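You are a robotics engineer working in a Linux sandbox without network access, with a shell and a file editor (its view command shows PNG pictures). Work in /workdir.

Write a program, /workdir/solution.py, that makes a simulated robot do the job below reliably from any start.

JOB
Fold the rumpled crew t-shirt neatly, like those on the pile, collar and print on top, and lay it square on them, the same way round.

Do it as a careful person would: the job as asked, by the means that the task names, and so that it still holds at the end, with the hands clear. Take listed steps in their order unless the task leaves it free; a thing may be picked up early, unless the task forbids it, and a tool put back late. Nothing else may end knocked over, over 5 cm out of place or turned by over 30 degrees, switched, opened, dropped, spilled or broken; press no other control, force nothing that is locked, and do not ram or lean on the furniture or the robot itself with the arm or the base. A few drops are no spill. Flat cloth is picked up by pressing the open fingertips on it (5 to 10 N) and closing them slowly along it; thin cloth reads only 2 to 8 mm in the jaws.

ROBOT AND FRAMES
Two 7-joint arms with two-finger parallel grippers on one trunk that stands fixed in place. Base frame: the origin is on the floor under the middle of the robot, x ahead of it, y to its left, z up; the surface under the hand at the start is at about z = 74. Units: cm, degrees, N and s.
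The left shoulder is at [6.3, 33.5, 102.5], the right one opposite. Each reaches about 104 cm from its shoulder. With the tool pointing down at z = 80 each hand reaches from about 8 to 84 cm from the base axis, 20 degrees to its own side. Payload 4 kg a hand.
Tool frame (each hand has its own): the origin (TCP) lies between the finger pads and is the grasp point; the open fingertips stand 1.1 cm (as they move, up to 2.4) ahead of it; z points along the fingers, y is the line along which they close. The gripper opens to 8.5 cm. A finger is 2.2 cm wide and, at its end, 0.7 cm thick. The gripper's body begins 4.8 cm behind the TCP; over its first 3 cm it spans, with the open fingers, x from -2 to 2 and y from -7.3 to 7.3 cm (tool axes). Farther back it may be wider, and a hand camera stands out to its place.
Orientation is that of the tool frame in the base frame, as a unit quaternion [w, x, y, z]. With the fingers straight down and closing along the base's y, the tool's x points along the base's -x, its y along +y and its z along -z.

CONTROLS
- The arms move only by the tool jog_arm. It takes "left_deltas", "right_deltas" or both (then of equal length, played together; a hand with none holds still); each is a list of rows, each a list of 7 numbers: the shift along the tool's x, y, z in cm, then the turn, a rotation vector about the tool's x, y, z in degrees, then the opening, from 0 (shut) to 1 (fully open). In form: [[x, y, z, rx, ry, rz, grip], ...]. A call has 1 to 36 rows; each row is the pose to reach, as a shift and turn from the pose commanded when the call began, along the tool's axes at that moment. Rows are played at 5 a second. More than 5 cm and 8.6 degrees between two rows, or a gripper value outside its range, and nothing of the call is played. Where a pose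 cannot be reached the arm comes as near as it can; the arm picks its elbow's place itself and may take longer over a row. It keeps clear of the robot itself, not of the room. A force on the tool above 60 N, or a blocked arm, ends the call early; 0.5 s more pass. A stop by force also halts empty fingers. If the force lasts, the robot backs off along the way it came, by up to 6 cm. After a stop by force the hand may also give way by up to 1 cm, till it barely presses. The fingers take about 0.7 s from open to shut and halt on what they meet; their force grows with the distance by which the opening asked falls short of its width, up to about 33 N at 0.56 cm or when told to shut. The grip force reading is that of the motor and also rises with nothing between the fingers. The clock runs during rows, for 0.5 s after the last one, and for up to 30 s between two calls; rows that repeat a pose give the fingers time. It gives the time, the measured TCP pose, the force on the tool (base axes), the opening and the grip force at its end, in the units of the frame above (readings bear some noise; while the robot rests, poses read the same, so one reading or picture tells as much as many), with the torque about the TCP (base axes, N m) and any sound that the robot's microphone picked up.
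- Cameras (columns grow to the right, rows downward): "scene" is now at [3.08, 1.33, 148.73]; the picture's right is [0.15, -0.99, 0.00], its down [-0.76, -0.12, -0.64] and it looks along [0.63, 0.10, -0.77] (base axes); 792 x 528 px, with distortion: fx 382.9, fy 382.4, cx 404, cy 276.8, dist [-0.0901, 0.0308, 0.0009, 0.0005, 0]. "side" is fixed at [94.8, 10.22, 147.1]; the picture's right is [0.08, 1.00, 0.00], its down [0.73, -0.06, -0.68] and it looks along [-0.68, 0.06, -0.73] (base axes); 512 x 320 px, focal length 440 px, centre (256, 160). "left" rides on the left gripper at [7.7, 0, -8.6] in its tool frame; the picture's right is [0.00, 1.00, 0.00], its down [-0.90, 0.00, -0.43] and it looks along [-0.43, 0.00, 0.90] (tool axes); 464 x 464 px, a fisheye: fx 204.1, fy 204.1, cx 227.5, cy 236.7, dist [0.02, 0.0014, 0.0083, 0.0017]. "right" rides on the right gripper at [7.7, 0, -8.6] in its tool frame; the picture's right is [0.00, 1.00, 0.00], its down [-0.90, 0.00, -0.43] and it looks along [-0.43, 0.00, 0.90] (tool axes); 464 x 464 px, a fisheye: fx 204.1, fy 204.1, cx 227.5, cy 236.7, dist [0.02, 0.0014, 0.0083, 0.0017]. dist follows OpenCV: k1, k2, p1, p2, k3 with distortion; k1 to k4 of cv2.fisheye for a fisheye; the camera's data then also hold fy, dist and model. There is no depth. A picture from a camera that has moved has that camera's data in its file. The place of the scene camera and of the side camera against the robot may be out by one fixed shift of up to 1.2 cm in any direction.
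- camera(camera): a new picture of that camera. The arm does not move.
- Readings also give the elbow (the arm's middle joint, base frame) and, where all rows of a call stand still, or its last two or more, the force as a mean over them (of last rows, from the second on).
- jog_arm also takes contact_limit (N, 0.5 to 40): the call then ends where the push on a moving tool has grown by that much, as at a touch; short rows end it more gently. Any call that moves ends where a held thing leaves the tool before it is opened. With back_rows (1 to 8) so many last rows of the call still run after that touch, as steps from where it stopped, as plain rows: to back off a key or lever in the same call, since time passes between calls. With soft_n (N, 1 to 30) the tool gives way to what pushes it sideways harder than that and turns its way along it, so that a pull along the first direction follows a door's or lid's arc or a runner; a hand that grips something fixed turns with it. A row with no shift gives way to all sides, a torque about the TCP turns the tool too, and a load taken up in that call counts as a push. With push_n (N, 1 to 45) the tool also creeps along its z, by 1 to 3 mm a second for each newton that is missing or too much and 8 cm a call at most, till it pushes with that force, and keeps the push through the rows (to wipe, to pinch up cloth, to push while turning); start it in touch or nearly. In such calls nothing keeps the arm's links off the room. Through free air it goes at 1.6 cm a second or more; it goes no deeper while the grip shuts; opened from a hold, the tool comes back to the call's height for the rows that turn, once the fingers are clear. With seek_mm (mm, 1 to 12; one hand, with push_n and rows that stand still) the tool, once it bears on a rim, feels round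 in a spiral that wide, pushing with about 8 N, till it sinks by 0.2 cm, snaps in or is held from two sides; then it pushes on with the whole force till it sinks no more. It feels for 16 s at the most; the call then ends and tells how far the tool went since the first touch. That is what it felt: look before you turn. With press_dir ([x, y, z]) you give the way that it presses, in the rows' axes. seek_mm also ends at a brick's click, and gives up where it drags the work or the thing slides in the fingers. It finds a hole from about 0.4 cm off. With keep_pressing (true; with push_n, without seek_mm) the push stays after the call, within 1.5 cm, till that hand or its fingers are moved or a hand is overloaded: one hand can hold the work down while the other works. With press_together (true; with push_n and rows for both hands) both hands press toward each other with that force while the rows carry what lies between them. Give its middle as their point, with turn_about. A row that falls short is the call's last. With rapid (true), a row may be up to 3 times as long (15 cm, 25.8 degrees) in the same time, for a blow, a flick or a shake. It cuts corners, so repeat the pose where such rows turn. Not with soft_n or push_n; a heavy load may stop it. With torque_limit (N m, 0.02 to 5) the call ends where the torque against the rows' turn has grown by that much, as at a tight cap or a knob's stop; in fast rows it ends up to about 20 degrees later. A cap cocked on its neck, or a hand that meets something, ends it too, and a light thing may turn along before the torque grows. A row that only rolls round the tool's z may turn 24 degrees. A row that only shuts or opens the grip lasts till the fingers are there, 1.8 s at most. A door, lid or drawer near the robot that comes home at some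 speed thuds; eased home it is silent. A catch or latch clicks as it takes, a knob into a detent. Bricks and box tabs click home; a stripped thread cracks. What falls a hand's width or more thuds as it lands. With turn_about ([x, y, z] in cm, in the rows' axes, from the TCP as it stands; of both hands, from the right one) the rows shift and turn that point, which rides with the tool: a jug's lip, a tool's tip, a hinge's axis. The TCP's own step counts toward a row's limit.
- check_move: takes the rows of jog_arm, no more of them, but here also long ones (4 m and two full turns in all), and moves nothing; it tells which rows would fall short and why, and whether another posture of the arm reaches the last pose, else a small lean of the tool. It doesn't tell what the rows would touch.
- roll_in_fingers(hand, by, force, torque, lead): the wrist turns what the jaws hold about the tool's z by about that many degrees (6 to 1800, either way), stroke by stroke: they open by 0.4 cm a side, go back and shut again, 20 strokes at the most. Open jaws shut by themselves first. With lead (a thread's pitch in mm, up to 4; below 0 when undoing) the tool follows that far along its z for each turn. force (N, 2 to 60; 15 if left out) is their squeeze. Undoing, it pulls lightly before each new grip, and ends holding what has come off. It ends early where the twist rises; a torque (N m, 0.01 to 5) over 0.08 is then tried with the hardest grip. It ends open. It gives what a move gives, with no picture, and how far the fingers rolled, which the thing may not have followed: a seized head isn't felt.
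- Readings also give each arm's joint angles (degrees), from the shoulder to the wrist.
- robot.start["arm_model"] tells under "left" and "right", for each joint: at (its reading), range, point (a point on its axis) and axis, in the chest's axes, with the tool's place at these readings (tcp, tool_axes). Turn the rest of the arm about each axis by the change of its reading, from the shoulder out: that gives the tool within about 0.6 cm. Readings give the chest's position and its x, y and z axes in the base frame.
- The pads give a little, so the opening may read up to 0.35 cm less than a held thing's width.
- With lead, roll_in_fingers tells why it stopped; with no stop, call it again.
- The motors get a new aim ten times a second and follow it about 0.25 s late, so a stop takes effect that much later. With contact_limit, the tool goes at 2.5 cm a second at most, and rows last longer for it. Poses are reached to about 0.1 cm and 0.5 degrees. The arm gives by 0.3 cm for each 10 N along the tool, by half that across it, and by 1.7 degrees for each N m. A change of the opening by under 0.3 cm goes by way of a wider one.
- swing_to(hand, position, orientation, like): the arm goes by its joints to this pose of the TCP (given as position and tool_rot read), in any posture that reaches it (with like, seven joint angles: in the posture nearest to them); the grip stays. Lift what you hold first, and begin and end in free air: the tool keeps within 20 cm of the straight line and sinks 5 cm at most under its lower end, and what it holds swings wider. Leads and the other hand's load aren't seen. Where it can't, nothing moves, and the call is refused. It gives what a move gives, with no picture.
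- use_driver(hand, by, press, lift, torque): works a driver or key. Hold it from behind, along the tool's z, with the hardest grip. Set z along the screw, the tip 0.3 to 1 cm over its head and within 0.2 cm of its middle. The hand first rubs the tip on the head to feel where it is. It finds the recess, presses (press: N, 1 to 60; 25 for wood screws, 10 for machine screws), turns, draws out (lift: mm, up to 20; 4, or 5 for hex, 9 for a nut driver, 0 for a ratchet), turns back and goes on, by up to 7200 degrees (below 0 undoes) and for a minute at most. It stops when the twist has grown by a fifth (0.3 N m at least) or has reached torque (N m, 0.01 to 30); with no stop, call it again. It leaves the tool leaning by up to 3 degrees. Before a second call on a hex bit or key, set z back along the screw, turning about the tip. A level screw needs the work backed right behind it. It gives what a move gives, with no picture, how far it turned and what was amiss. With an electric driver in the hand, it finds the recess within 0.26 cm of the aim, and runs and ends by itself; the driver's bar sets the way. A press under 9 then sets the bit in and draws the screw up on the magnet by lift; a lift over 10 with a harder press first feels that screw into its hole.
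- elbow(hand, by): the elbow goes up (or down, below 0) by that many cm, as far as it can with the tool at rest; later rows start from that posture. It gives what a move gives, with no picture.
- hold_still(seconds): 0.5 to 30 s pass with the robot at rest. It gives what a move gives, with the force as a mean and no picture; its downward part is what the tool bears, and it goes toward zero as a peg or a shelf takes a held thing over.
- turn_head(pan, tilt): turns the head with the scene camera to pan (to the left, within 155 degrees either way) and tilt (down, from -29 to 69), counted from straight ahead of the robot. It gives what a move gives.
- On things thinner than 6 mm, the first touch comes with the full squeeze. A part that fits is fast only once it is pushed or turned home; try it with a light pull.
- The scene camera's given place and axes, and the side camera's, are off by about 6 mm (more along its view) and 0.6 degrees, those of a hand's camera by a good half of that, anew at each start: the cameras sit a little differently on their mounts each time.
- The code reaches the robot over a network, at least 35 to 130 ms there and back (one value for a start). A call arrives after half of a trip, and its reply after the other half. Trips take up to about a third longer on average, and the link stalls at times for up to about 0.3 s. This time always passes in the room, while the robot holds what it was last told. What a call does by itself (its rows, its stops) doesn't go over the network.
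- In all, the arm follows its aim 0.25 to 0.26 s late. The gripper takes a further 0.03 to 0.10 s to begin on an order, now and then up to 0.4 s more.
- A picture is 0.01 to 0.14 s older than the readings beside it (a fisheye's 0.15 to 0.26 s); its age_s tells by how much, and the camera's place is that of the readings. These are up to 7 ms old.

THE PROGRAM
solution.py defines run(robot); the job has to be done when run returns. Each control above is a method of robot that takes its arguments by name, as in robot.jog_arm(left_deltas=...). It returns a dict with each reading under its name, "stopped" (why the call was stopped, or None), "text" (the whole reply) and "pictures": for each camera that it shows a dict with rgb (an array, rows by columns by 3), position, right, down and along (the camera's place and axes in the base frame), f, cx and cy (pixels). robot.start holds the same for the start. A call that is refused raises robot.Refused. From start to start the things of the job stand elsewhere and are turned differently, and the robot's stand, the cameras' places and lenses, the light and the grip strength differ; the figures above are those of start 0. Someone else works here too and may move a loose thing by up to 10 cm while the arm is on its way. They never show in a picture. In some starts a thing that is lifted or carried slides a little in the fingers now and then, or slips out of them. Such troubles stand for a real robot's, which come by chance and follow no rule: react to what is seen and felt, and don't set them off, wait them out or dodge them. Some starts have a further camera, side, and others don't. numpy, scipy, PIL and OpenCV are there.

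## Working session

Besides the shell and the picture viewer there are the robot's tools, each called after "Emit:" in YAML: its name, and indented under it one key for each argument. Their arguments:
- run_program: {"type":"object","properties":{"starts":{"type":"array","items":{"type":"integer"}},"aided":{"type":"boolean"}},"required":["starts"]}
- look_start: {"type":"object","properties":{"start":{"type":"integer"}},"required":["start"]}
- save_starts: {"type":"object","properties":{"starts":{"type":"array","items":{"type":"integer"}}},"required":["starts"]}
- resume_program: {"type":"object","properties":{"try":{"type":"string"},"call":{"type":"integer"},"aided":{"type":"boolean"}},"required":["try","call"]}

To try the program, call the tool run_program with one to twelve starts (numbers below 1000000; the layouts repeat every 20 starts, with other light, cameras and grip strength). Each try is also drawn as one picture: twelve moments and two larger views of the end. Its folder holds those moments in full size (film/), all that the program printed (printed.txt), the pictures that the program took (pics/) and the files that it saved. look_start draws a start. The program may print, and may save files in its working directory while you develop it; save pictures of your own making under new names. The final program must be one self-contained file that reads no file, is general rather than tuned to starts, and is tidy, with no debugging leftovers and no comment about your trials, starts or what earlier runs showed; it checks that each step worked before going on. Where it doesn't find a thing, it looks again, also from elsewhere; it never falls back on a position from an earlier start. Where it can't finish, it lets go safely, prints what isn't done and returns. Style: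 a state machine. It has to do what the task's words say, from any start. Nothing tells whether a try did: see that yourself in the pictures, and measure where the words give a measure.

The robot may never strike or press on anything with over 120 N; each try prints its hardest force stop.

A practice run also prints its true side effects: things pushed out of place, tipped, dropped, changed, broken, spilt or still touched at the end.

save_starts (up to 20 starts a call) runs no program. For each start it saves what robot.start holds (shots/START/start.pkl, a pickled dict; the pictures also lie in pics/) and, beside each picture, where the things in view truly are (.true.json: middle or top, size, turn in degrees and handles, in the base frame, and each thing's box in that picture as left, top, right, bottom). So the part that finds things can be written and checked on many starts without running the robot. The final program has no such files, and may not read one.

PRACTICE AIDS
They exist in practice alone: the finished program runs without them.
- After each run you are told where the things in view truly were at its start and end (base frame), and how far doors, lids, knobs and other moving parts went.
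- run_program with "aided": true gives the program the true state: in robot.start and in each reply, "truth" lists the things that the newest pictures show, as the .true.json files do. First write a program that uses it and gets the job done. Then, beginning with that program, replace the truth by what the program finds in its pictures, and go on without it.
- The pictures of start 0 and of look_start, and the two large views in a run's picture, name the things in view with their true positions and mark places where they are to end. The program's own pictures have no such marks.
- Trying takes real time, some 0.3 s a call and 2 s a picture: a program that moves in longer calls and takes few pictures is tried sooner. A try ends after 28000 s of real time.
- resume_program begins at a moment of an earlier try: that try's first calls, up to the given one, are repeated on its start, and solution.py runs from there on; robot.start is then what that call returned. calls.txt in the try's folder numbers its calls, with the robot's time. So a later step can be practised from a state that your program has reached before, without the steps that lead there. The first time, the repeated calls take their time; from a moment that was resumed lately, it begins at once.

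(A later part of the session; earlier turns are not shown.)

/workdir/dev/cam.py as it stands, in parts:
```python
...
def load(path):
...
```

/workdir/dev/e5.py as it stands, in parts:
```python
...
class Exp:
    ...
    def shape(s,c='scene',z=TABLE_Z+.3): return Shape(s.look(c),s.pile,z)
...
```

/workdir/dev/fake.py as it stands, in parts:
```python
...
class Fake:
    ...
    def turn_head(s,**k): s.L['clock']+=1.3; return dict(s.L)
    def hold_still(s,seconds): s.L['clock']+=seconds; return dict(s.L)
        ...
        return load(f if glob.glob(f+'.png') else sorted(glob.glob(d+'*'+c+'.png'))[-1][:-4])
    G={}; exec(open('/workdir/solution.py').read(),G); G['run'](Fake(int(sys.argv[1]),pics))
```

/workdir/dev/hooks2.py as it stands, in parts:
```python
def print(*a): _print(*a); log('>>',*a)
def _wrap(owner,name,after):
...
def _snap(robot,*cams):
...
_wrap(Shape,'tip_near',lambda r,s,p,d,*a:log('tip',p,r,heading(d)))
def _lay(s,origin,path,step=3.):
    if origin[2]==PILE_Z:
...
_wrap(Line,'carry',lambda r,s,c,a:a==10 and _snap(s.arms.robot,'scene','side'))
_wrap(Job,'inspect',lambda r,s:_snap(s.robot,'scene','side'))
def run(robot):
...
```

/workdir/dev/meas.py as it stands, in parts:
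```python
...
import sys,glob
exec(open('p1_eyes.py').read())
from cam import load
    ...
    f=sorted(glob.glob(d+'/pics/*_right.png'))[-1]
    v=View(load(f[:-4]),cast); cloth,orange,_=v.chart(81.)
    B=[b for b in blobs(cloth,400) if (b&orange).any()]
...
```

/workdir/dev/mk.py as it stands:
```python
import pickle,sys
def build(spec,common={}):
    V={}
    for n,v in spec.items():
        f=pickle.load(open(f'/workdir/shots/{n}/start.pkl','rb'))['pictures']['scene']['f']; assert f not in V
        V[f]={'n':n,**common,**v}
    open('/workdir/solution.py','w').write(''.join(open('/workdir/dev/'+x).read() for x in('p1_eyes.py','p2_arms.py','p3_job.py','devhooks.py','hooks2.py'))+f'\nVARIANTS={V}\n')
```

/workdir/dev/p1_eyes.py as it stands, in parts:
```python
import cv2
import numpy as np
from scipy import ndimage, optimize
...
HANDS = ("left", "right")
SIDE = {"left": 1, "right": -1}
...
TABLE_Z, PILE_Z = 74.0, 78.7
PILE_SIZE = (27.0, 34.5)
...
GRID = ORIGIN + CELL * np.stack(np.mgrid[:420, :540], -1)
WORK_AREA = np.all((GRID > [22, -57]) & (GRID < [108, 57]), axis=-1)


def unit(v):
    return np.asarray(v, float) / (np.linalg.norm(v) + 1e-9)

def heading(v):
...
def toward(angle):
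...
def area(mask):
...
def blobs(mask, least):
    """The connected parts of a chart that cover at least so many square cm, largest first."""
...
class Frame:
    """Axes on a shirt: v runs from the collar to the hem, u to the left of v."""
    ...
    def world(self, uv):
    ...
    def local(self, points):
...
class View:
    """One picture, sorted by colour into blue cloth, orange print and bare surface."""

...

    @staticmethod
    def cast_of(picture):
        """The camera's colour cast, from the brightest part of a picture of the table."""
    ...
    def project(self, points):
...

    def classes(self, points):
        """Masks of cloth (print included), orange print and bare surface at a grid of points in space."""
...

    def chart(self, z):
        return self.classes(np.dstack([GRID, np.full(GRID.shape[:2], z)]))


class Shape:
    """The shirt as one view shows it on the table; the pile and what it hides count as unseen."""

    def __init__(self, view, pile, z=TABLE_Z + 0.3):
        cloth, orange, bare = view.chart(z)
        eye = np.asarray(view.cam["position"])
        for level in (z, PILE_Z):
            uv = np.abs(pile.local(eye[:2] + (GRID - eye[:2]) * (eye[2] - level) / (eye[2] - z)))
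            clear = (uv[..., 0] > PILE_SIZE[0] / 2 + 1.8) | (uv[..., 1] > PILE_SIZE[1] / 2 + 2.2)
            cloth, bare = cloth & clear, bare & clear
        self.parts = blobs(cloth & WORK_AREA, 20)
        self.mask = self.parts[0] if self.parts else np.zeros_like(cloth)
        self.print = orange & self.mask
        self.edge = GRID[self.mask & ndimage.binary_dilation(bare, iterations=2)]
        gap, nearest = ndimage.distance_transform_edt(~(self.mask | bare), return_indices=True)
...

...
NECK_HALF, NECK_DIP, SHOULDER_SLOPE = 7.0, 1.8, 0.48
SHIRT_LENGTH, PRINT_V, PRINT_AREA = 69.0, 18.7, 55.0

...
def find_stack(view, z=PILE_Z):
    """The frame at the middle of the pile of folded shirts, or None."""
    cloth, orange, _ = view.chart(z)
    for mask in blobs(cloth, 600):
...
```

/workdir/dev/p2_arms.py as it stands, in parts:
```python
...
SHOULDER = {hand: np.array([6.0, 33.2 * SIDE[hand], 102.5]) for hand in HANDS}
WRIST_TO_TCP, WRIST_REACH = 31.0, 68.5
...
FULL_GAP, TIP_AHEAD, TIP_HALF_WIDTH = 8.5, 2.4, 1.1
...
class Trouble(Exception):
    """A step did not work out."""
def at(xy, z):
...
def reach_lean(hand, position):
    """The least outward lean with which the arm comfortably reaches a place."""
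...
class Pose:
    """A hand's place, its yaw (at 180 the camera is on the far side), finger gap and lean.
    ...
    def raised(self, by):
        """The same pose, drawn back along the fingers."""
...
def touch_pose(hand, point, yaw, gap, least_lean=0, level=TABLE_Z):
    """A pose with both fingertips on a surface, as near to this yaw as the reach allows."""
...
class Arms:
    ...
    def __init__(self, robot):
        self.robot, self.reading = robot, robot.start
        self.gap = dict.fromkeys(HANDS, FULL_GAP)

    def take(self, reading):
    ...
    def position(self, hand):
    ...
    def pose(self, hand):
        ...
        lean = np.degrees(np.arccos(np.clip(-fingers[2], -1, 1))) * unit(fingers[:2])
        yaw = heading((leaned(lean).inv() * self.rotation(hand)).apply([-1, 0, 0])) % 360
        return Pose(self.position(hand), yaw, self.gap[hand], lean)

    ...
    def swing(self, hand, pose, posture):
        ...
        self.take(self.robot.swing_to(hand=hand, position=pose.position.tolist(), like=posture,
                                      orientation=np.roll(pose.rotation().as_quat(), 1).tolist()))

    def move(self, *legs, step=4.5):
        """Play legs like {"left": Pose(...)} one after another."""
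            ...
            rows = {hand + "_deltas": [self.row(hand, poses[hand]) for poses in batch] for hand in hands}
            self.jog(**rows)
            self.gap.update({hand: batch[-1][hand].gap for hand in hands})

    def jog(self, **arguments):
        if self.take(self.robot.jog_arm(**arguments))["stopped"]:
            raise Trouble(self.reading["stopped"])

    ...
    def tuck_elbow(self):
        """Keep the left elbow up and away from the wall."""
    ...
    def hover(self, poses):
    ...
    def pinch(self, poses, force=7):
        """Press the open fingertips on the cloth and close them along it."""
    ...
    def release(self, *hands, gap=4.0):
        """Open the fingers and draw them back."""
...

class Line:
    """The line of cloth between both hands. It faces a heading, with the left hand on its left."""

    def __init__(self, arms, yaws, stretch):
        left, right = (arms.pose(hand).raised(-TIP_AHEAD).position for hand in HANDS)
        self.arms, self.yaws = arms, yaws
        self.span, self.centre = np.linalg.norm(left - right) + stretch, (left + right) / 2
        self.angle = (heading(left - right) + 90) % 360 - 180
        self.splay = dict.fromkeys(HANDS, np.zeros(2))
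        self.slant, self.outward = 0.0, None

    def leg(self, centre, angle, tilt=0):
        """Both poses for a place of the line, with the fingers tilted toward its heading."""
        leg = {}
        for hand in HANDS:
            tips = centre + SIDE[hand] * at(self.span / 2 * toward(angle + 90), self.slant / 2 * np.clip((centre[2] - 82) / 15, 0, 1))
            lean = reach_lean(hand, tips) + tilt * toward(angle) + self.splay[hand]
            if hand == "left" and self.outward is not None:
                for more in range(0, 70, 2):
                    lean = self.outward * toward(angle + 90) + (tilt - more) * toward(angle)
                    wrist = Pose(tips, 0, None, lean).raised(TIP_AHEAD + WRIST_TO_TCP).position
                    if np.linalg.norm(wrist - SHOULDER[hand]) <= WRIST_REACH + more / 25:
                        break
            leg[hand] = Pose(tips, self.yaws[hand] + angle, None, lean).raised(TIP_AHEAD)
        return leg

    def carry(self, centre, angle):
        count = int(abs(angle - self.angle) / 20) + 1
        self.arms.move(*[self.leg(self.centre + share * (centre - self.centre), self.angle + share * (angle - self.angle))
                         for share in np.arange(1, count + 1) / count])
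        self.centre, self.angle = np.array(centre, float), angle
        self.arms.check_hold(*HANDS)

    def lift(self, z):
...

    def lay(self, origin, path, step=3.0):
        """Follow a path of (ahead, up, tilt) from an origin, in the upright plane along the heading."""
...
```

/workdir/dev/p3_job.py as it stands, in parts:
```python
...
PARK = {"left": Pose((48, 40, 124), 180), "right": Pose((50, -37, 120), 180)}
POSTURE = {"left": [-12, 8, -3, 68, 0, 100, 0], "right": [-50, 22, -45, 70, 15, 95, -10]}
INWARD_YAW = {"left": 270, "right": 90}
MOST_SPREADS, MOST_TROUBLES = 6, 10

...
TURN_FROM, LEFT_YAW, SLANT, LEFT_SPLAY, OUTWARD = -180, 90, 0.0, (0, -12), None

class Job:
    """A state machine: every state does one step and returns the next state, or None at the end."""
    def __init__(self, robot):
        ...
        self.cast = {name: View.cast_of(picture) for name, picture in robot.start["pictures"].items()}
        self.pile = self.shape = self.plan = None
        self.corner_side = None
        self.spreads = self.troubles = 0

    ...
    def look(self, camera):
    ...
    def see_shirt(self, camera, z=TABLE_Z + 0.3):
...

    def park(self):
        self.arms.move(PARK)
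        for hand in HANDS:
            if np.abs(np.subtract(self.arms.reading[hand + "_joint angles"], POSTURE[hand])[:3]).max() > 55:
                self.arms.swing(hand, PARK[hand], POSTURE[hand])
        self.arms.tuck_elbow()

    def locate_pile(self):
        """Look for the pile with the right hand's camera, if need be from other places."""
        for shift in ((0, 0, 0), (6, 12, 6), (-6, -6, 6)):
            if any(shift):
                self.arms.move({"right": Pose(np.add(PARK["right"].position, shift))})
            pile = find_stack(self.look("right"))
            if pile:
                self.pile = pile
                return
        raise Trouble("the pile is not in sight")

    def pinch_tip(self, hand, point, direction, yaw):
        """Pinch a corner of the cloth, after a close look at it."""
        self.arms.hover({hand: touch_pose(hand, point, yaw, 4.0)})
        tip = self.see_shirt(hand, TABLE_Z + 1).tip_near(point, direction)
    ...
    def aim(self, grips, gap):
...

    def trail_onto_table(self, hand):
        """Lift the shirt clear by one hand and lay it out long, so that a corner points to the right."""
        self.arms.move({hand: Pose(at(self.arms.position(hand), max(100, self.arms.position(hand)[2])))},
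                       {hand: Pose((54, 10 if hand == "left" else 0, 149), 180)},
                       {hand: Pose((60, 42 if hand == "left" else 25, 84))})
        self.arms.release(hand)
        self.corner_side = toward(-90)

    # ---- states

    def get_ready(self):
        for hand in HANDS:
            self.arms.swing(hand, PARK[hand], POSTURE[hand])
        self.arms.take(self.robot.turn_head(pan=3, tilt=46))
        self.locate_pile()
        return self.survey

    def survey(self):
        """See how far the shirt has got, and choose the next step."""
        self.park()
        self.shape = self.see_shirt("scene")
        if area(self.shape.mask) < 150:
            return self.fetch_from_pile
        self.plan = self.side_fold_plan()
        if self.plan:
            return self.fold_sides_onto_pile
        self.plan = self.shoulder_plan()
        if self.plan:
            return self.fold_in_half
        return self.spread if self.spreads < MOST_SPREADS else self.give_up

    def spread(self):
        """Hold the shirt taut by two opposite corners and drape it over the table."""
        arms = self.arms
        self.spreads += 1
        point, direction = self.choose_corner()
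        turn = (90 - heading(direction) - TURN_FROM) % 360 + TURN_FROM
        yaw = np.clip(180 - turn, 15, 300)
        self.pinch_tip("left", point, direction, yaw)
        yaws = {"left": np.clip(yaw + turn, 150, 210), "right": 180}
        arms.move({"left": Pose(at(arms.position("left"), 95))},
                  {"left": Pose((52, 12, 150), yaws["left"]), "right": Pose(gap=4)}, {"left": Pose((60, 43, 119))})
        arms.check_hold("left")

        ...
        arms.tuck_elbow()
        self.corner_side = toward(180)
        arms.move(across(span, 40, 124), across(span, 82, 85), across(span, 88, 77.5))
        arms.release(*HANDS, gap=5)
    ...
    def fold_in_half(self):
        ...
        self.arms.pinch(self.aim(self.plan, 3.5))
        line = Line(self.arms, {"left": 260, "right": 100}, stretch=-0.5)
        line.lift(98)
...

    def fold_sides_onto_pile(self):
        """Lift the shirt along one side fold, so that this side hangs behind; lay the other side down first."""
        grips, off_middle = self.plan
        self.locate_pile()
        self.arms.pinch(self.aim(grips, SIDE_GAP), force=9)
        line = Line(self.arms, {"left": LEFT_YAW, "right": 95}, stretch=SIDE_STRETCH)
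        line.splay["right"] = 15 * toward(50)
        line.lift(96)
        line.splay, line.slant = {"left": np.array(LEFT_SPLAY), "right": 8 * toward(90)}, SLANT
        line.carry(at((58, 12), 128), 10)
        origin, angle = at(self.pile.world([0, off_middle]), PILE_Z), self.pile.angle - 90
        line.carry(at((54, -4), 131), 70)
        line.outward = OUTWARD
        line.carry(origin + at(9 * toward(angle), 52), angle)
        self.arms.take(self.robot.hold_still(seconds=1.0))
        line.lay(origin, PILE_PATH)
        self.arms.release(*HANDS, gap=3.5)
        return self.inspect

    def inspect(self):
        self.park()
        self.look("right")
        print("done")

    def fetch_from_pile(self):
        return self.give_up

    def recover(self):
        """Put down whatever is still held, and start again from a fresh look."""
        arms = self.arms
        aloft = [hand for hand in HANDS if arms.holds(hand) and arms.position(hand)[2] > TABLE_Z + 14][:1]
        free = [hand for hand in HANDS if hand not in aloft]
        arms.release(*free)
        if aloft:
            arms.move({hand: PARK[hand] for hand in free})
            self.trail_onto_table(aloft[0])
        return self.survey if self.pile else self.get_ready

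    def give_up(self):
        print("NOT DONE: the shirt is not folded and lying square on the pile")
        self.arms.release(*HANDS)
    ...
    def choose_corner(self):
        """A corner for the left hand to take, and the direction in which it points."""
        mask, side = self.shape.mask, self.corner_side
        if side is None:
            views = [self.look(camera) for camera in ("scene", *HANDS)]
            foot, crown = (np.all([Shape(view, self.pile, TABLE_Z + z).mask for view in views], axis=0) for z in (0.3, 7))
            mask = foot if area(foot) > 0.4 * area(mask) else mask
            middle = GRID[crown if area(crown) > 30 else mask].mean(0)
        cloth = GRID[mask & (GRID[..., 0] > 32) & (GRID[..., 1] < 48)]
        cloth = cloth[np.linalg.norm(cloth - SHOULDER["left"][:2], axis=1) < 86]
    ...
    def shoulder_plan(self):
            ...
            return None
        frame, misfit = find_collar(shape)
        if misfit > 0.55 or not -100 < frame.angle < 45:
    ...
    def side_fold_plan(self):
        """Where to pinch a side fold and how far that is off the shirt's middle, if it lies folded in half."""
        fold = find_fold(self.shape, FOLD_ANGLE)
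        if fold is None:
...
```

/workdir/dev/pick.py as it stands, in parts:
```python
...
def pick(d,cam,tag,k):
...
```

```bash
cd /workdir/dev; cp p1_eyes.py p1_v9.py; cp p2_arms.py p2_v9.py; cp p3_job.py p3_v9.py
python3 - <<'E'
def sub(s,a,b):
    assert s.count(a)==1,(a,s.count(a)); return s.replace(a,b)
s=open('p1_eyes.py').read()
a=s.index('    def classes(self'); b=s.index('class Shape')
s=s[:a]+'''    def chart(self, z):
        """The picture as a chart of the level z; the cloth includes its print and lettering."""
        col, row, seen = self.project(np.dstack([GRID, np.full(GRID.shape[:2], z)]))
        blue, light = (cv2.remap(image, col, row, cv2.INTER_LINEAR) for image in (self.blue, self.light))
        cloth = ndimage.binary_opening(seen & (blue > 0.27) & (light > 14))
        brightness = light / (np.median(light[cloth]) if cloth.any() else 255)
        orange = ndimage.binary_opening(seen & (blue < -0.3) & (brightness > 1.3), iterations=2)
        orange &= ndimage.binary_dilation(cloth, iterations=20)
        cloth = ndimage.binary_fill_holes(cloth | ndimage.binary_dilation(orange, iterations=2))
        letters = ndimage.binary_erosion(cloth, iterations=4) & (np.abs(blue) < 0.3) & (brightness > 1.6)
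        bare = seen & (np.abs(blue) < 0.25)
        if bare.any():
            bare &= light > 0.4 * np.percentile(light[bare], 90)
        bare = ndimage.binary_opening(bare & ~cloth, iterations=2)
        return Chart(cloth, orange, letters, np.any([np.zeros_like(bare), *blobs(bare, 60)], axis=0))


'''+s[b:]
s=sub(s,'import cv2\n','from collections import namedtuple\n\nimport cv2\n')
s=sub(s,'''axis=-1)


def unit''','''axis=-1)
Chart = namedtuple("Chart", "cloth orange letters bare")


def unit''')
s=sub(s,'cloth, orange, bare = view.chart(z)','cloth, orange, _, bare = view.chart(z)')
s=sub(s,'cloth, orange, _ = view.chart(z)','cloth, orange, _, _ = view.chart(z)')
s=sub(s,'into blue cloth, orange print and bare surface','into blue cloth, orange print, white lettering and bare surface')
s=sub(s,'SHIRT_LENGTH, PRINT_V, PRINT_AREA = 69.0, 18.7, 55.0','SHIRT_LENGTH, PRINT_V, PRINT_AREA, LETTERS_AREA = 69.0, 18.7, 50.0, 47.0')
s+='''

def packet_flaw(view, pile):
    """What is wrong with the shirt on top of the pile, or None if it lies neat and square."""
    chart = view.chart(PILE_Z + 2.3)
    uv = pile.local(GRID)
    beyond = np.max(np.abs(uv) - np.divide(PILE_SIZE, 2), axis=-1)
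    cloth = np.any([np.zeros_like(chart.cloth), *[part for part in blobs(chart.cloth, 20) if beyond[part].min() < 0]], axis=0)
    if area(cloth & (beyond > 2.5)) > 12:
        return "cloth sticks out over the pile's edge"
    orange, letters = cloth & chart.orange, cloth & chart.letters
    if area(orange) < 0.75 * PRINT_AREA or area(letters) < 0.72 * LETTERS_AREA:
        return "the print is partly covered"
    if np.linalg.norm(uv[orange].mean(0) - [0, PRINT_V - PILE_SIZE[1] / 2]) > 3.5:
        return "the print is off the pile's middle"
    if abs(heading(uv[letters].mean(0) - uv[orange].mean(0)) - 90) > 12:
        return "the print is askew"
    return None
'''
open('p1_eyes.py','w').write(s)

s=open('p2_arms.py').read()
s=sub(s,'''        self.gap = dict.fromkeys(HANDS, FULL_GAP)
''','''        self.gap, self.yaw = dict.fromkeys(HANDS, FULL_GAP), dict.fromkeys(HANDS, 180.0)
''')
s=sub(s,'''.apply([-1, 0, 0])) % 360
        return Pose(self.position(hand), yaw, self.gap[hand], lean)''','''.apply([-1, 0, 0]))
        return Pose(self.position(hand), (yaw - self.yaw[hand] + 180) % 360 + self.yaw[hand] - 180, self.gap[hand], lean)''')
s=sub(s,'''as_quat(), 1).tolist()))
''','''as_quat(), 1).tolist()))
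        self.yaw[hand] = pose.yaw
''')
s=sub(s,'''            self.jog(**rows)
            self.gap.update({hand: batch[-1][hand].gap for hand in hands})
''','''            self.jog(**rows)
            for hand, pose in batch[-1].items():
                self.gap[hand], self.yaw[hand] = pose.gap, pose.yaw
                if np.linalg.norm(pose.position - self.position(hand)) > 4:
                    raise Trouble(f"the {hand} hand fell short of its goal")
''')
a=s.index('class Line:')
s=s[:a]+'''class Line:
    """The line of cloth between both hands. It faces a heading, with the left hand on its left.

    yaws are the hands' yaws at heading 0, and splay adds to their leans. With left_outward set,
    the left fingers point away from the line's middle by that angle, and lean across it to reach.
    """

    def __init__(self, arms, yaws, stretch):
        left, right = (arms.pose(hand).raised(-TIP_AHEAD).position for hand in HANDS)
        self.arms, self.yaws = arms, yaws
        self.span, self.centre = np.linalg.norm(left - right) + stretch, (left + right) / 2
        self.angle = (heading(left - right) + 90) % 360 - 180
        self.splay, self.left_outward = dict.fromkeys(HANDS, np.zeros(2)), None

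    def lean(self, hand, tips, angle, tilt):
        if hand == "right" or self.left_outward is None:
            return reach_lean(hand, tips) + tilt * toward(angle) + self.splay[hand]
        for more in range(0, 70, 2):
            lean = self.left_outward * toward(angle + 90) + (tilt - more) * toward(angle)
            wrist = Pose(tips, 0, None, lean).raised(TIP_AHEAD + WRIST_TO_TCP).position
            if np.linalg.norm(wrist - SHOULDER[hand]) <= WRIST_REACH + more / 25:
                break
        return lean

    def leg(self, centre, angle, tilt=0):
        """Both poses for a place of the line, with the fingers tilted toward its heading."""
        ends = {hand: centre + SIDE[hand] * at(self.span / 2 * toward(angle + 90), 0) for hand in HANDS}
        return {hand: Pose(tips, self.yaws[hand] + angle, None, self.lean(hand, tips, angle, tilt)).raised(TIP_AHEAD)
                for hand, tips in ends.items()}

'''+s[s.index('    def carry(self'):]
open('p2_arms.py','w').write(s)

s=open('p3_job.py').read()
a=s.index('MOST_SPREADS, MOST'); b=s.index('class Job')
s=s[:a]+'''MOST_SPREADS, MOST_TROUBLES = 9, 14

SHOULDER_U = 22.0
FOLD_CENTRE, FOLD_ANGLE = np.array([58.0, 17.0, TABLE_Z]), 40.0
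FOLD_PATH = [(-19, 63, 0), (-14, 55, 0), (10, 45, 0), (17, 30, 0), (15, 26, 0), (-9.5, 5, 0), (-11.5, 1.5, 0)]
SIDE_U, SIDE_GAP, SIDE_INSET, ALL_LAYERS = 14.5, 7.5, 2.0, 0.39
PILE_PATH = [(7, 52, 0), (5, 47, 0), (-15.8, 29, 0), (-13.8, 26, 0), (8.2, 7, -30), (11.7, 2.5, -30)]


'''+s[b:]
s=sub(s,'''        self.corner_side = None
        self.spreads''','''        self.corner_side, self.draped, self.on_pile = None, False, False
        self.spreads''')
a=s.index('    def park(self)'); b=s.index('    def pinch_tip')
s=s[:a]+'''    def park(self):
        """Take both hands up and aside. The left arm comes back from the right by its joints, clear of the wall."""
        arms = self.arms
        left = arms.pose("left")
        if left.position[1] < 0:
            arms.move({"left": Pose(at(left.position, max(100, left.position[2])), lean=left.lean), "right": PARK["right"]})
            arms.swing("left", PARK["left"], POSTURE["left"])
        arms.move(PARK)
        arms.tuck_elbow()

    def locate_pile(self):
        """Look for the pile with the right hand's camera; if it has not been seen yet, also from elsewhere."""
        self.pile = find_stack(self.look("right")) or self.pile
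        for shift in ((6, 12, 6), (-6, -6, 6), (10, -6, 0)):
            if self.pile is None:
                self.arms.move({"right": Pose(np.add(PARK["right"].position, shift))})
                self.pile = find_stack(self.look("right"))
        if self.pile is None:
            raise Trouble("the pile is not in sight")

'''+s[b:]
a=s.index('    def trail_onto_table'); b=s.index('    def spread(self)')
s=s[:a]+'''    def trail_onto_table(self, hand):
        """Lift the shirt clear by one hand and lay it out long, so that a corner points to the right."""
        arms, left = self.arms, hand == "left"
        arms.move({hand: Pose(at(arms.position(hand), max(105, arms.position(hand)[2])))})
        arms.move({hand: Pose((54, -10, 140), 180)})
        arms.tuck_elbow()
        self.corner_side, self.draped, self.on_pile = toward(-90), False, False
        arms.move({hand: Pose((54, 10 if left else 0, 149))}, {hand: Pose((60, 42 if left else 25, 84))})
        arms.release(hand)

    # ---- states

    def get_ready(self):
        for hand in HANDS:
            self.arms.swing(hand, PARK[hand], POSTURE[hand])
        self.arms.take(self.robot.turn_head(pan=3, tilt=46))
        self.ready = True
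        return self.survey

    def survey(self):
        """See how far the shirt has got, and choose the next step."""
        self.park()
        if not self.on_pile:
            self.locate_pile()
        self.scene = self.look("scene")
        self.shape = Shape(self.scene, self.pile)
        if area(self.shape.mask & LEFT_REACH) < 150:
            if self.on_pile:
                return self.inspect
            self.shape = max((self.see_shirt(hand) for hand in HANDS), key=lambda shape: area(shape.mask))
            if area(self.shape.mask & LEFT_REACH) < 150:
                raise Trouble("the shirt is not in sight")
        self.on_pile = False
        self.plan = self.side_fold_plan()
        if self.plan:
            return self.fold_sides_onto_pile
        self.plan = self.shoulder_plan()
        if self.plan:
            return self.fold_in_half
        return self.spread if self.spreads < MOST_SPREADS else self.give_up

'''+s[b:]
s=sub(s,'self.pile = self.shape = self.plan = None','self.pile = self.scene = self.shape = self.plan = None')
s=sub(s,'self.corner_side, self.draped, self.on_pile = None, False, False','self.corner_side = None\n        self.ready = self.draped = self.on_pile = False')
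s=sub(s,'''        self.spreads += 1
        point, direction = self.choose_corner()
        turn = (90 - heading(direction) - TURN_FROM) % 360 + TURN_FROM
        yaw = np.clip(180 - turn, 15, 300)
        self.pinch_tip("left", point, direction, yaw)
''','''        point, direction = self.choose_corner()
        # The hand turns the corner till it points to the left, so that it is not twisted.
        turn = (210 - heading(direction)) % 360 - 120
        yaw = np.clip(180 - turn, 15, 300)
        self.pinch_tip("left", point, direction, yaw)
        self.spreads += 1
        self.corner_side, self.draped = None, False
''')
s=sub(s,'''        self.corner_side = toward(180)
''','''        self.draped = True
''')
s=sub(s,'''        line = Line(self.arms, {"left": 260''','''        self.corner_side, self.draped = None, False
        line = Line(self.arms, {"left": 260''')
a=s.index('    def fold_sides_onto_pile'); b=s.index('    def recover')
s=s[:a]+'''    def fold_sides_onto_pile(self):
        """Lift the shirt along one side fold, so that this side hangs behind; lay the other side down first."""
        arms = self.arms
        grips, off_middle = self.plan
        arms.pinch(self.aim(grips, SIDE_GAP), force=9)
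        if min(arms.reading[hand + "_finger_gap"] for hand in HANDS) < ALL_LAYERS:
            raise Trouble("the pinch missed the lower layers")
        line = Line(arms, {"left": 90, "right": 95}, stretch=1.0)
        line.splay["right"] = 15 * toward(50)
        line.lift(96)
        # The left hand turns its end backward, so that the folded edge cannot curl over the print.
        line.yaws["left"], line.splay = 72, {"left": 12 * toward(-90), "right": 8 * toward(90)}
        line.carry(at((58, 12), 128), 10)
        before, now = find_stack(self.scene), find_stack(self.look("scene"))
        if before and now and np.linalg.norm(now.origin - before.origin) > 1.5:
            self.pile = Frame(self.pile.origin + now.origin - before.origin, self.pile.angle + now.angle - before.angle)
        origin, angle = at(self.pile.world([0, off_middle - 0.6]), PILE_Z), self.pile.angle - 90
        self.corner_side, self.on_pile = None, True
        line.carry(at((54, -4), 131), 70)
        line.left_outward = 3
        ahead, up, _ = PILE_PATH[0]
        line.carry(origin + at(ahead * toward(angle), up), angle)
        arms.take(self.robot.hold_still(seconds=1.0))
        line.lay(origin, PILE_PATH[1:])
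        arms.release(*HANDS, gap=3.5)
        return self.survey

    def inspect(self):
        """Check the shirt on the pile from straight above."""
        self.arms.move({"right": Pose(at(self.pile.origin - [9, 0], 120))})
        flaw = packet_flaw(self.look("right"), self.pile)
        self.park()
        if flaw is None:
            print("done: the shirt is folded and lies square on the pile")
            return None
        print("  flaw:", flaw)
        return self.take_off_pile if self.spreads <= MOST_SPREADS - 3 else self.give_up

    def take_off_pile(self):
        """Pinch the shirt's top layers and bring it back to the table."""
        spot = [(0, -9), (0, 4), (-8, 0), (8, 0)][self.troubles % 4]
        pose = {"right": touch_pose("right", self.pile.world(spot), 180, 3.0, level=PILE_Z + 2.5)}
        self.arms.hover(pose)
        self.arms.pinch(pose, force=6)
        self.trail_onto_table("right")
        return self.survey

'''+s[b:]
s=sub(s,'return self.survey if self.pile else self.get_ready','return self.survey if self.ready else self.get_ready')
s=sub(s,'''        self.arms.move(PARK)

    # ---- reading''','''        self.park()

    # ---- reading''')
s=sub(s,'''        mask, side = self.shape.mask, self.corner_side
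''','''        mask, side = self.shape.mask, self.corner_side
        if self.draped:
            # Hung from the sleeve that lies at the far left it falls print up; else take the free sleeve.
            print_left = area(self.shape.print) > 5 and GRID[self.shape.print][:, 1].mean() > GRID[mask][:, 1].mean()
            side = toward(55 if print_left else 180)
''')
a=s.index('        cloth = GRID[mask & (GRID'); b=s.index('        if side is None:\n            point')
s=s[:a]+'''        cloth = GRID[mask & LEFT_REACH]
        if not len(cloth):
            raise Trouble("the shirt is out of reach")
'''+s[b:]
s=sub(s,'MOST_SPREADS, MOST_TROUBLES = 9','LEFT_REACH = (GRID[..., 0] > 32) & (GRID[..., 1] < 49) & (np.linalg.norm(GRID - SHOULDER["left"][:2], axis=-1) < 88)\nMOST_SPREADS, MOST_TROUBLES = 9')
open('p3_job.py','w').write(s)
E
sed -i 's/cloth,orange,_=v.chart/cloth,orange,_,_=v.chart/' meas.py
cat > t13.py <<'E'
import sys,glob
exec(open('p1_eyes.py').read()); exec(open('p2_arms.py').read()); exec(open('p3_job.py').read())
from cam import load
from pick import pick
for run,tags in(('007',None),('009',1)):
 for n in range(12):
    d=f'/workdir/runs/{run}_start{n}'; cast=View.cast_of(load(d+'/pics/000_right')); R=sorted(glob.glob(d+'/pics/*_right.png'))
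    F=find_stack(View(load(R[1][:-4]),cast)); v=View(load(R[-1][:-4]),cast); c=v.chart(81)
    F2=Frame(F.world([-1.8,0]),F.angle)
    out=[run,n,packet_flaw(v,F2),round(area(c.orange)),round(area(c.letters))]
    if tags:
        sc=View.cast_of(load(d+'/pics/000_scene')); J=Job.__new__(Job)
        for k in range(3):
            f=pick(d,'scene','survey',k); V=View(load(f[:-4]),sc); J.shape=Shape(V,F)
            out+=['|',round(area(J.shape.print)),bool(J.side_fold_plan()),bool(J.shoulder_plan())]
        f=pick(d,'scene','_snap.*',0); a=find_stack(V); b=f and find_stack(View(load(f[:-4]),sc))
        out+=[a and 1,b and a and (b.origin-a.origin).round(1)]
    print(*out)
E
python3 t13.py
```

```text
007 0 the print is partly covered 50 30
007 1 cloth sticks out over the pile's edge 50 38
007 2 None 50 50
007 3 the print is partly covered 24 18
007 4 the print is partly covered 47 22
007 5 the print is partly covered 10 0
007 6 the print is askew 52 38
007 7 the print is partly covered 45 6
007 8 the print is partly covered 18 12
007 9 cloth sticks out over the pile's edge 44 25
007 10 the print is partly covered 47 13
007 11 the print is partly covered 37 56
009 0 the print is askew 49 51 | 0 False False | 53 False True | 52 True False 1 [ 0. -0.]
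009 1 None 48 50 | 4 False False | 54 False True | 55 True False 1 [-0.  0.]
009 2 None 49 51 | 6 False False | 58 False True | 54 True False 1 [-0.  0.]
009 3 the print is partly covered 22 12 | 0 False False | 52 False True | 52 True False 1 None
009 4 None 49 51 | 4 False False | 55 False True | 54 True False 1 [0. 0.]
009 5 the print is partly covered 18 0 | 0 False False | 55 False True | 53 True False 1 [0.1 0. ]
009 6 None 50 49 | 4 False False | 54 False True | 52 True False 1 [-0.1 -0. ]
009 7 None 54 54 | 0 False False | 56 False True | 55 True False 1 [-0.   0.1]
009 8 cloth sticks out over the pile's edge 42 32 | 0 False False | 55 False True | 53 True False 1 [ 0.1 -0. ]
009 9 None 50 53 | 4 False False | 55 False True | 52 True False 1 [0.1 0. ]
009 10 cloth sticks out over the pile's edge 13 24 | 4 False False | 57 False False | 0 False False 1 None
009 11 None 48 51 | 0 False False | 48 False True | 50 True False 1 [0. 0.]
```

```bash
cd /workdir/dev; python3 - <<'E'
def sub(s,a,b):
    assert s.count(a)==1,(a,s.count(a)); return s.replace(a,b)
s=open('p1_eyes.py').read()
s=sub(s,'abs(heading(uv[letters].mean(0) - uv[orange].mean(0)) - 90) > 12','abs(np.polyfit(*uv[letters].T, 1)[0]) > np.tan(np.radians(10))')
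open('p1_eyes.py','w').write(s)
s=open('p3_job.py').read()
s=sub(s,'''gap=3.5)
        return self.survey

    def inspect(self):
        """Check the shirt on the pile from straight above."""
''','''gap=3.5)
        return self.inspect

    def inspect(self):
        """Check the shirt on the pile from straight above."""
        self.park()
''')
open('p3_job.py','w').write(s)
s=open('hooks2.py').read()
a=s.index('def _lay('); b=s.index("_wrap(Job,'inspect'")
s=s[:a]+'''FORCE_FLAW=0; DROP=None
_flaw0=packet_flaw
def packet_flaw(v,p):
    global FORCE_FLAW
    r=_flaw0(v,p); log('flaw',r)
    if FORCE_FLAW: FORCE_FLAW-=1; return 'forced'
    return r
_carry0=Line.carry
def _carry(s,c,a):
    global DROP
    _carry0(s,c,a)
    if DROP and DROP[1]==a:
        hs=DROP[0]; DROP=None; s.arms.move(*[{h:Pose(gap=3) for h in hs}]*2); raise Trouble('injected drop')
Line.carry=_carry
'''+s[b:]
s=s.replace("_wrap(Job,'inspect',lambda r,s:_snap(s.robot,'scene','side'))","_wrap(Job,'inspect',lambda r,s:_snap(s.robot,'scene'))")
open('hooks2.py','w').write(s)
E
python3 t13.py | cut -c1-50 | tr '\n' ';'
cat > mk10.py <<'E'
from mk import build
build({20:dict(FORCE_FLAW=1),22:dict(FORCE_FLAW=1),23:dict(DROP=(['right'],0)),41:dict(DROP=(['left'],70))},{})
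E
python3 mk10.py
cat > dry.py <<'E'
import sys,numpy as np
from fake import *
n=int(sys.argv[1]); pile=[float(x) for x in sys.argv[2:5]]
G={}; exec(open('/workdir/solution.py').read(),G); J=G['Job']; Frame=G['Frame']; tw=G['toward']
class Sh:
    def __init__(s,c,r=30):
        g=G['GRID']; s.mask=np.linalg.norm(g-c,axis=-1)<r; s.parts=[s.mask]; s.print=np.linalg.norm(g-Frame((62,30),-45).world([0,19]),axis=-1)<4
    def tip_near(s,p,d): return p
    def cloth_near(s,p,r): return np.array([[57,7.]]+[[57,9.]]*40)
    def drift_from(s,*a): return np.zeros(2)
    def edge_near(s,p,*a): return p
G['Shape']=lambda *a:Sh(np.array([57,10])); J.look=lambda *a:None
G['find_stack']=lambda *a:Frame(pile[:2],180+pile[2]); G['_flaw0']=lambda *a:None; G['packet_flaw']=G['packet_flaw'] if 'FORCE_FLAW' in G else lambda *a:None
C=[(np.array([51.5,1]),tw(-113)),(np.array([90,45.]),tw(55)),(np.array([44,-9.]),tw(-160)),(np.array([36,41.]),tw(130)),(np.array([66,24.]),tw(61)),(np.array([58,-8.]),tw(-90))]
k=[0]
def cc(s): k[0]+=1; print('  corner',C[k[0]%6][0]); return C[k[0]%6]
J.choose_corner=cc
import itertools
more=int(sys.argv[5]) if sys.argv[5:] else 1
q=itertools.cycle([(Frame((62,30),-43),1)]*more+[(Frame((62,30),-45),.2)]); G['find_collar']=lambda *a:next(q)
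r=itertools.cycle([None]*(more+1)+[(Frame((44,5.5),41),35.5)]); G['find_fold']=lambda *a:next(r)
G['run'](Fake(n,lambda c,s:None))
E
for a in "20 54 -33 10 6" "22 56 -30 -10" "23 53 -39 -5" "41 51 -38 0"; do echo; echo "== $a"; python3 dry.py $a | tr '\n' ';' | cut -c1-2500; done
```

```text
007 0 the print is partly covered 50 30;007 1 cloth sticks out over the pile's edge 50 38;007 2 None 50 50;007 3 the print is partly covered 24 18;007 4 the print is partly covered 47 22;007 5 the print is partly covered 10 0;007 6 None 52 38;007 7 the print is partly covered 45 6;007 8 the print is partly covered 18 12;007 9 cloth sticks out over the pile's edge 44 25;007 10 the print is partly covered 47 13;007 11 the print is partly covered 37 56;009 0 None 49 51 | 0 False False | 53 False True |;009 1 None 48 50 | 4 False False | 54 False True |;009 2 None 49 51 | 6 False False | 58 False True |;009 3 the print is partly covered 22 12 | 0 False ;009 4 None 49 51 | 4 False False | 55 False True |;009 5 the print is partly covered 18 0 | 0 False F;009 6 None 50 49 | 4 False False | 54 False True |;009 7 None 54 54 | 0 False False | 56 False True |;009 8 cloth sticks out over the pile's edge 42 32 ;009 9 None 50 53 | 4 False False | 55 False True |;009 10 cloth sticks out over the pile's edge 13 24;009 11 None 48 51 | 0 False False | 48 False True ;
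== 20 54 -33 10 6
get ready;survey;spread;  corner [90. 45.];  !! wall left [44. 49. 51. 48.];  !! wall left [45. 50. 53. 49.];  !! wall left [46. 51. 54. 50.];  !! wall left [48. 52. 55. 51.];  !! wall left [50. 54. 56. 52.];  elbow call [ 37.  50. 125.];  !! wall left [50. 54. 56. 52.];  !! wall left [50. 54. 56. 51.];  !! wall left [50. 54. 56. 50.];  !! wall left [50. 54. 56. 50.];  !! wall left [50. 54. 56. 50.];  !! wall left [50. 54. 56. 50.];  !! wall left [50. 54. 56. 50.];  !! wall left [50. 54. 56. 50.];  !! wall left [50. 54. 56. 50.];  !! wall left [48. 51. 52. 48.];survey;spread;  corner [44. -9.];survey;spread;  corner [36. 41.];survey;spread;  corner [66. 24.];survey;spread;  corner [58. -8.];survey;spread;  corner [51.5  1. ];  !! short/jump right 0.0 [ 43. -30. 121.] [-68.   7. -81.  76.   9.  91. -11.] 25.0;survey;fold in half;  !! arms near 17.7 L 1.2 [47.0, 26.0, 123.0] R 1.9 [53.0, 9.0, 122.0] tcp [79.0, 38.0, 91.0] relbow [35.0, -16.0, 128.0];  !! arms near 17.7 L 1.1 [45.0, 25.0, 121.0] R 1.9 [53.0, 9.0, 119.0] tcp [80.0, 38.0, 88.0] relbow [36.0, -16.0, 127.0];  !! short/jump left 0.0 [ 49.  33. 139.] [ 83.   3.  94.  50.  -9.  97. -83.] 30.0;  !! short/jump left 0.0 [ 46.  32. 139.] [101.  10. 127.  54. -23. 100. -79.] 33.0;survey;  elbow call [ 13.  49. 141.];fold sides onto pile;  !! short/jump left 1.2 [ 67.  21. 101.] [173. -61. 100.  45.  72. 108.  60.] 7.0;  !! short/jump left 3.1 [68. 20. 99.] [173. -64.  97.  45.  78. 108.  65.] 6.0;  !! short/jump left 5.1 [70. 19. 98.] [173. -66.  95.  45.  82. 107.  71.] 6.0;  !! short/jump left 7.0 [71. 17. 96.] [173. -68.  94.  45.  86. 105.  77.] 6.0;  !! short/jump left 8.9 [72. 16. 94.] [173. -70.  94.  45.  89. 103.  83.] 6.0;  !! short/jump left 10.7 [74. 15. 93.] [173. -72.  93.  45.  92. 100.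  88.] 6.0;  !! short/jump left 12.5 [75. 13. 91.] [173. -74.  93.  45.  94.  98.  94.] 6.0;  trouble: the left hand fell short of its goal;recover;  !! short/jump left 2.0 [76. 24. 94.] [173. -72.  93.  43.  93. 101.  95.] 2.0;  !! short/jump left 3.8 [75. 23. 97.] [173. -69.  93.  40.  92. 103.  96.] 2.0;  !! short/jump left 5.7 [75. 23. 99.] [173. -67.  93.  38.  91. 104.  97.] 2.0;  trouble: the left hand fell short of its goal;recover;  !! short/jump left 3.3 [ 74.  27. 102.] [173. -65.  94.  34.  91. 107. 100.] 5.0;  !! short/jump left 6.6 [ 74.  26. 105.] [173. -63.  95.  29.  91. 109. 102.] 4.0;  !! short/jump left 9.8 [ 73.  25. 108.] [173. -60.  95.  25.  91. 111. 105.] 4.0;  trouble: the left hand

== 22 56 -30 -10
get ready;survey;spread;  corner [90. 45.];  !! wall left [44. 48. 51. 48.];  !! wall left [45. 50. 53. 49.];  !! wall left [46. 51. 54. 50.];  !! wall left [48. 52. 55. 51.];  !! wall left [50. 54. 56. 52.];  elbow call [ 37.  50. 125.];  !! wall left [50. 54. 56. 52.];  !! wall left [50. 54. 56. 51.];  !! wall left [50. 54. 56. 50.];  !! wall left [50. 54. 56. 50.];  !! wall left [50. 54. 56. 50.];  !! wall left [50. 54. 56. 50.];  !! wall left [50. 54. 56. 50.];  !! wall left [50. 54. 56. 50.];  !! wall left [50. 54. 56. 50.];  !! wall left [48. 51. 52. 48.];survey;fold in half;survey;fold sides onto pile;  !! arms near 17.9 L 1.9 [47.0, -9.0, 119.0] R 1.4 [54.0, -24.0, 124.0] tcp [42.0, -22.0, 91.0] relbow [41.0, -29.0, 126.0];  !! short/jump right 4.1 [ 70. -16.  92.] [ 23.  77.  -5.   4.  25. 115. -20.] 8.0;  !! arms near 15.0 L 2.3 [47.0, -1.0, 108.0] R 1.2 [52.0, -14.0, 113.0] tcp [44.0, -10.0, 91.0] relbow [44.0, -17.0, 112.0];inspect;  !! short/jump right 0.0 [ 66. -19.  92.] [ 20.  63.  -8.  29.  24. 103. -25.] 25.0;  flaw: forced;take off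 pile;survey;spread;  corner [44. -9.];survey;fold in half;survey;fold sides onto pile;  !! arms near 15.5 L 1.9 [47.0, -9.0, 119.0] R 1.3 [51.0, -23.0, 124.0] tcp [42.0, -22.0, 91.0] relbow [40.0, -25.0, 126.0];  !! short/jump right 3.5 [ 70. -16.  92.] [ 23.  76.  16.   4.   4. 115. -21.] 9.0;  !! arms near 15.6 L 2.3 [47.0, -1.0, 108.0] R 1.2 [52.0, -14.0, 114.0] tcp [44.0, -10.0, 91.0] relbow [44.0, -18.0, 112.0];inspect;  !! short/jump right 0.0 [ 66. -19.  92.] [ 24.  62.  15.  29.   4. 102. -20.] 25.0;done: the shirt is folded and lies square on the pile;

== 23 53 -39 -5
get ready;survey;spread;  corner [90. 45.];  !! wall left [44. 48. 51. 48.];  !! wall left [45. 50. 53. 49.];  !! wall left [46. 51. 54. 50.];  !! wall left [48. 52. 55. 51.];  !! wall left [50. 54. 56. 52.];  elbow call [ 37.  50. 125.];  !! wall left [50. 54. 56. 52.];  !! wall left [50. 54. 56. 51.];  !! wall left [50. 54. 56. 50.];  !! wall left [50. 54. 56. 50.];  !! wall left [50. 54. 56. 50.];  !! wall left [50. 54. 56. 50.];  !! wall left [50. 54. 56. 50.];  !! wall left [50. 54. 56. 50.];  !! wall left [50. 54. 56. 50.];  !! wall left [48. 51. 52. 48.];survey;fold in half;  trouble: injected drop;recover;survey;fold sides onto pile;  !! arms near 16.3 L 2.6 [38.0, -40.0, 113.0] R 0.7 [26.0, -45.0, 123.0] tcp [36.0, -49.0, 106.0] relbow [33.0, -49.0, 130.0];  !! arms near 17.9 L 1.9 [42.0, -5.0, 118.0] R 1.4 [51.0, -19.0, 124.0] tcp [39.0, -20.0, 91.0] relbow [39.0, -25.0, 128.0];inspect;done: the shirt is folded and lies square on the pile;

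== 41 51 -38 0
get ready;survey;spread;  corner [90. 45.];  !! wall left [44. 48. 51. 48.];  !! wall left [45. 50. 53. 49.];  !! wall left [46. 51. 54. 50.];  !! wall left [48. 52. 55. 51.];  !! wall left [50. 54. 56. 52.];  elbow call [ 37.  50. 125.];  !! wall left [50. 54. 56. 52.];  !! wall left [50. 54. 56. 51.];  !! wall left [50. 54. 56. 50.];  !! wall left [50. 54. 56. 50.];  !! wall left [50. 54. 56. 50.];  !! wall left [50. 54. 56. 50.];  !! wall left [50. 54. 56. 50.];  !! wall left [50. 54. 56. 50.];  !! wall left [50. 54. 56. 50.];  !! wall left [48. 51. 52. 48.];survey;fold in half;survey;fold sides onto pile;  trouble: injected drop;recover;survey;spread;  corner [44. -9.];survey;fold in half;survey;fold sides onto pile;  !! arms near 14.2 L 2.5 [36.0, -40.0, 116.0] R 0.7 [25.0, -44.0, 124.0] tcp [35.0, -52.0, 109.0] relbow [32.0, -48.0, 132.0];inspect;done: the shirt is folded and lies square on the pile;
```

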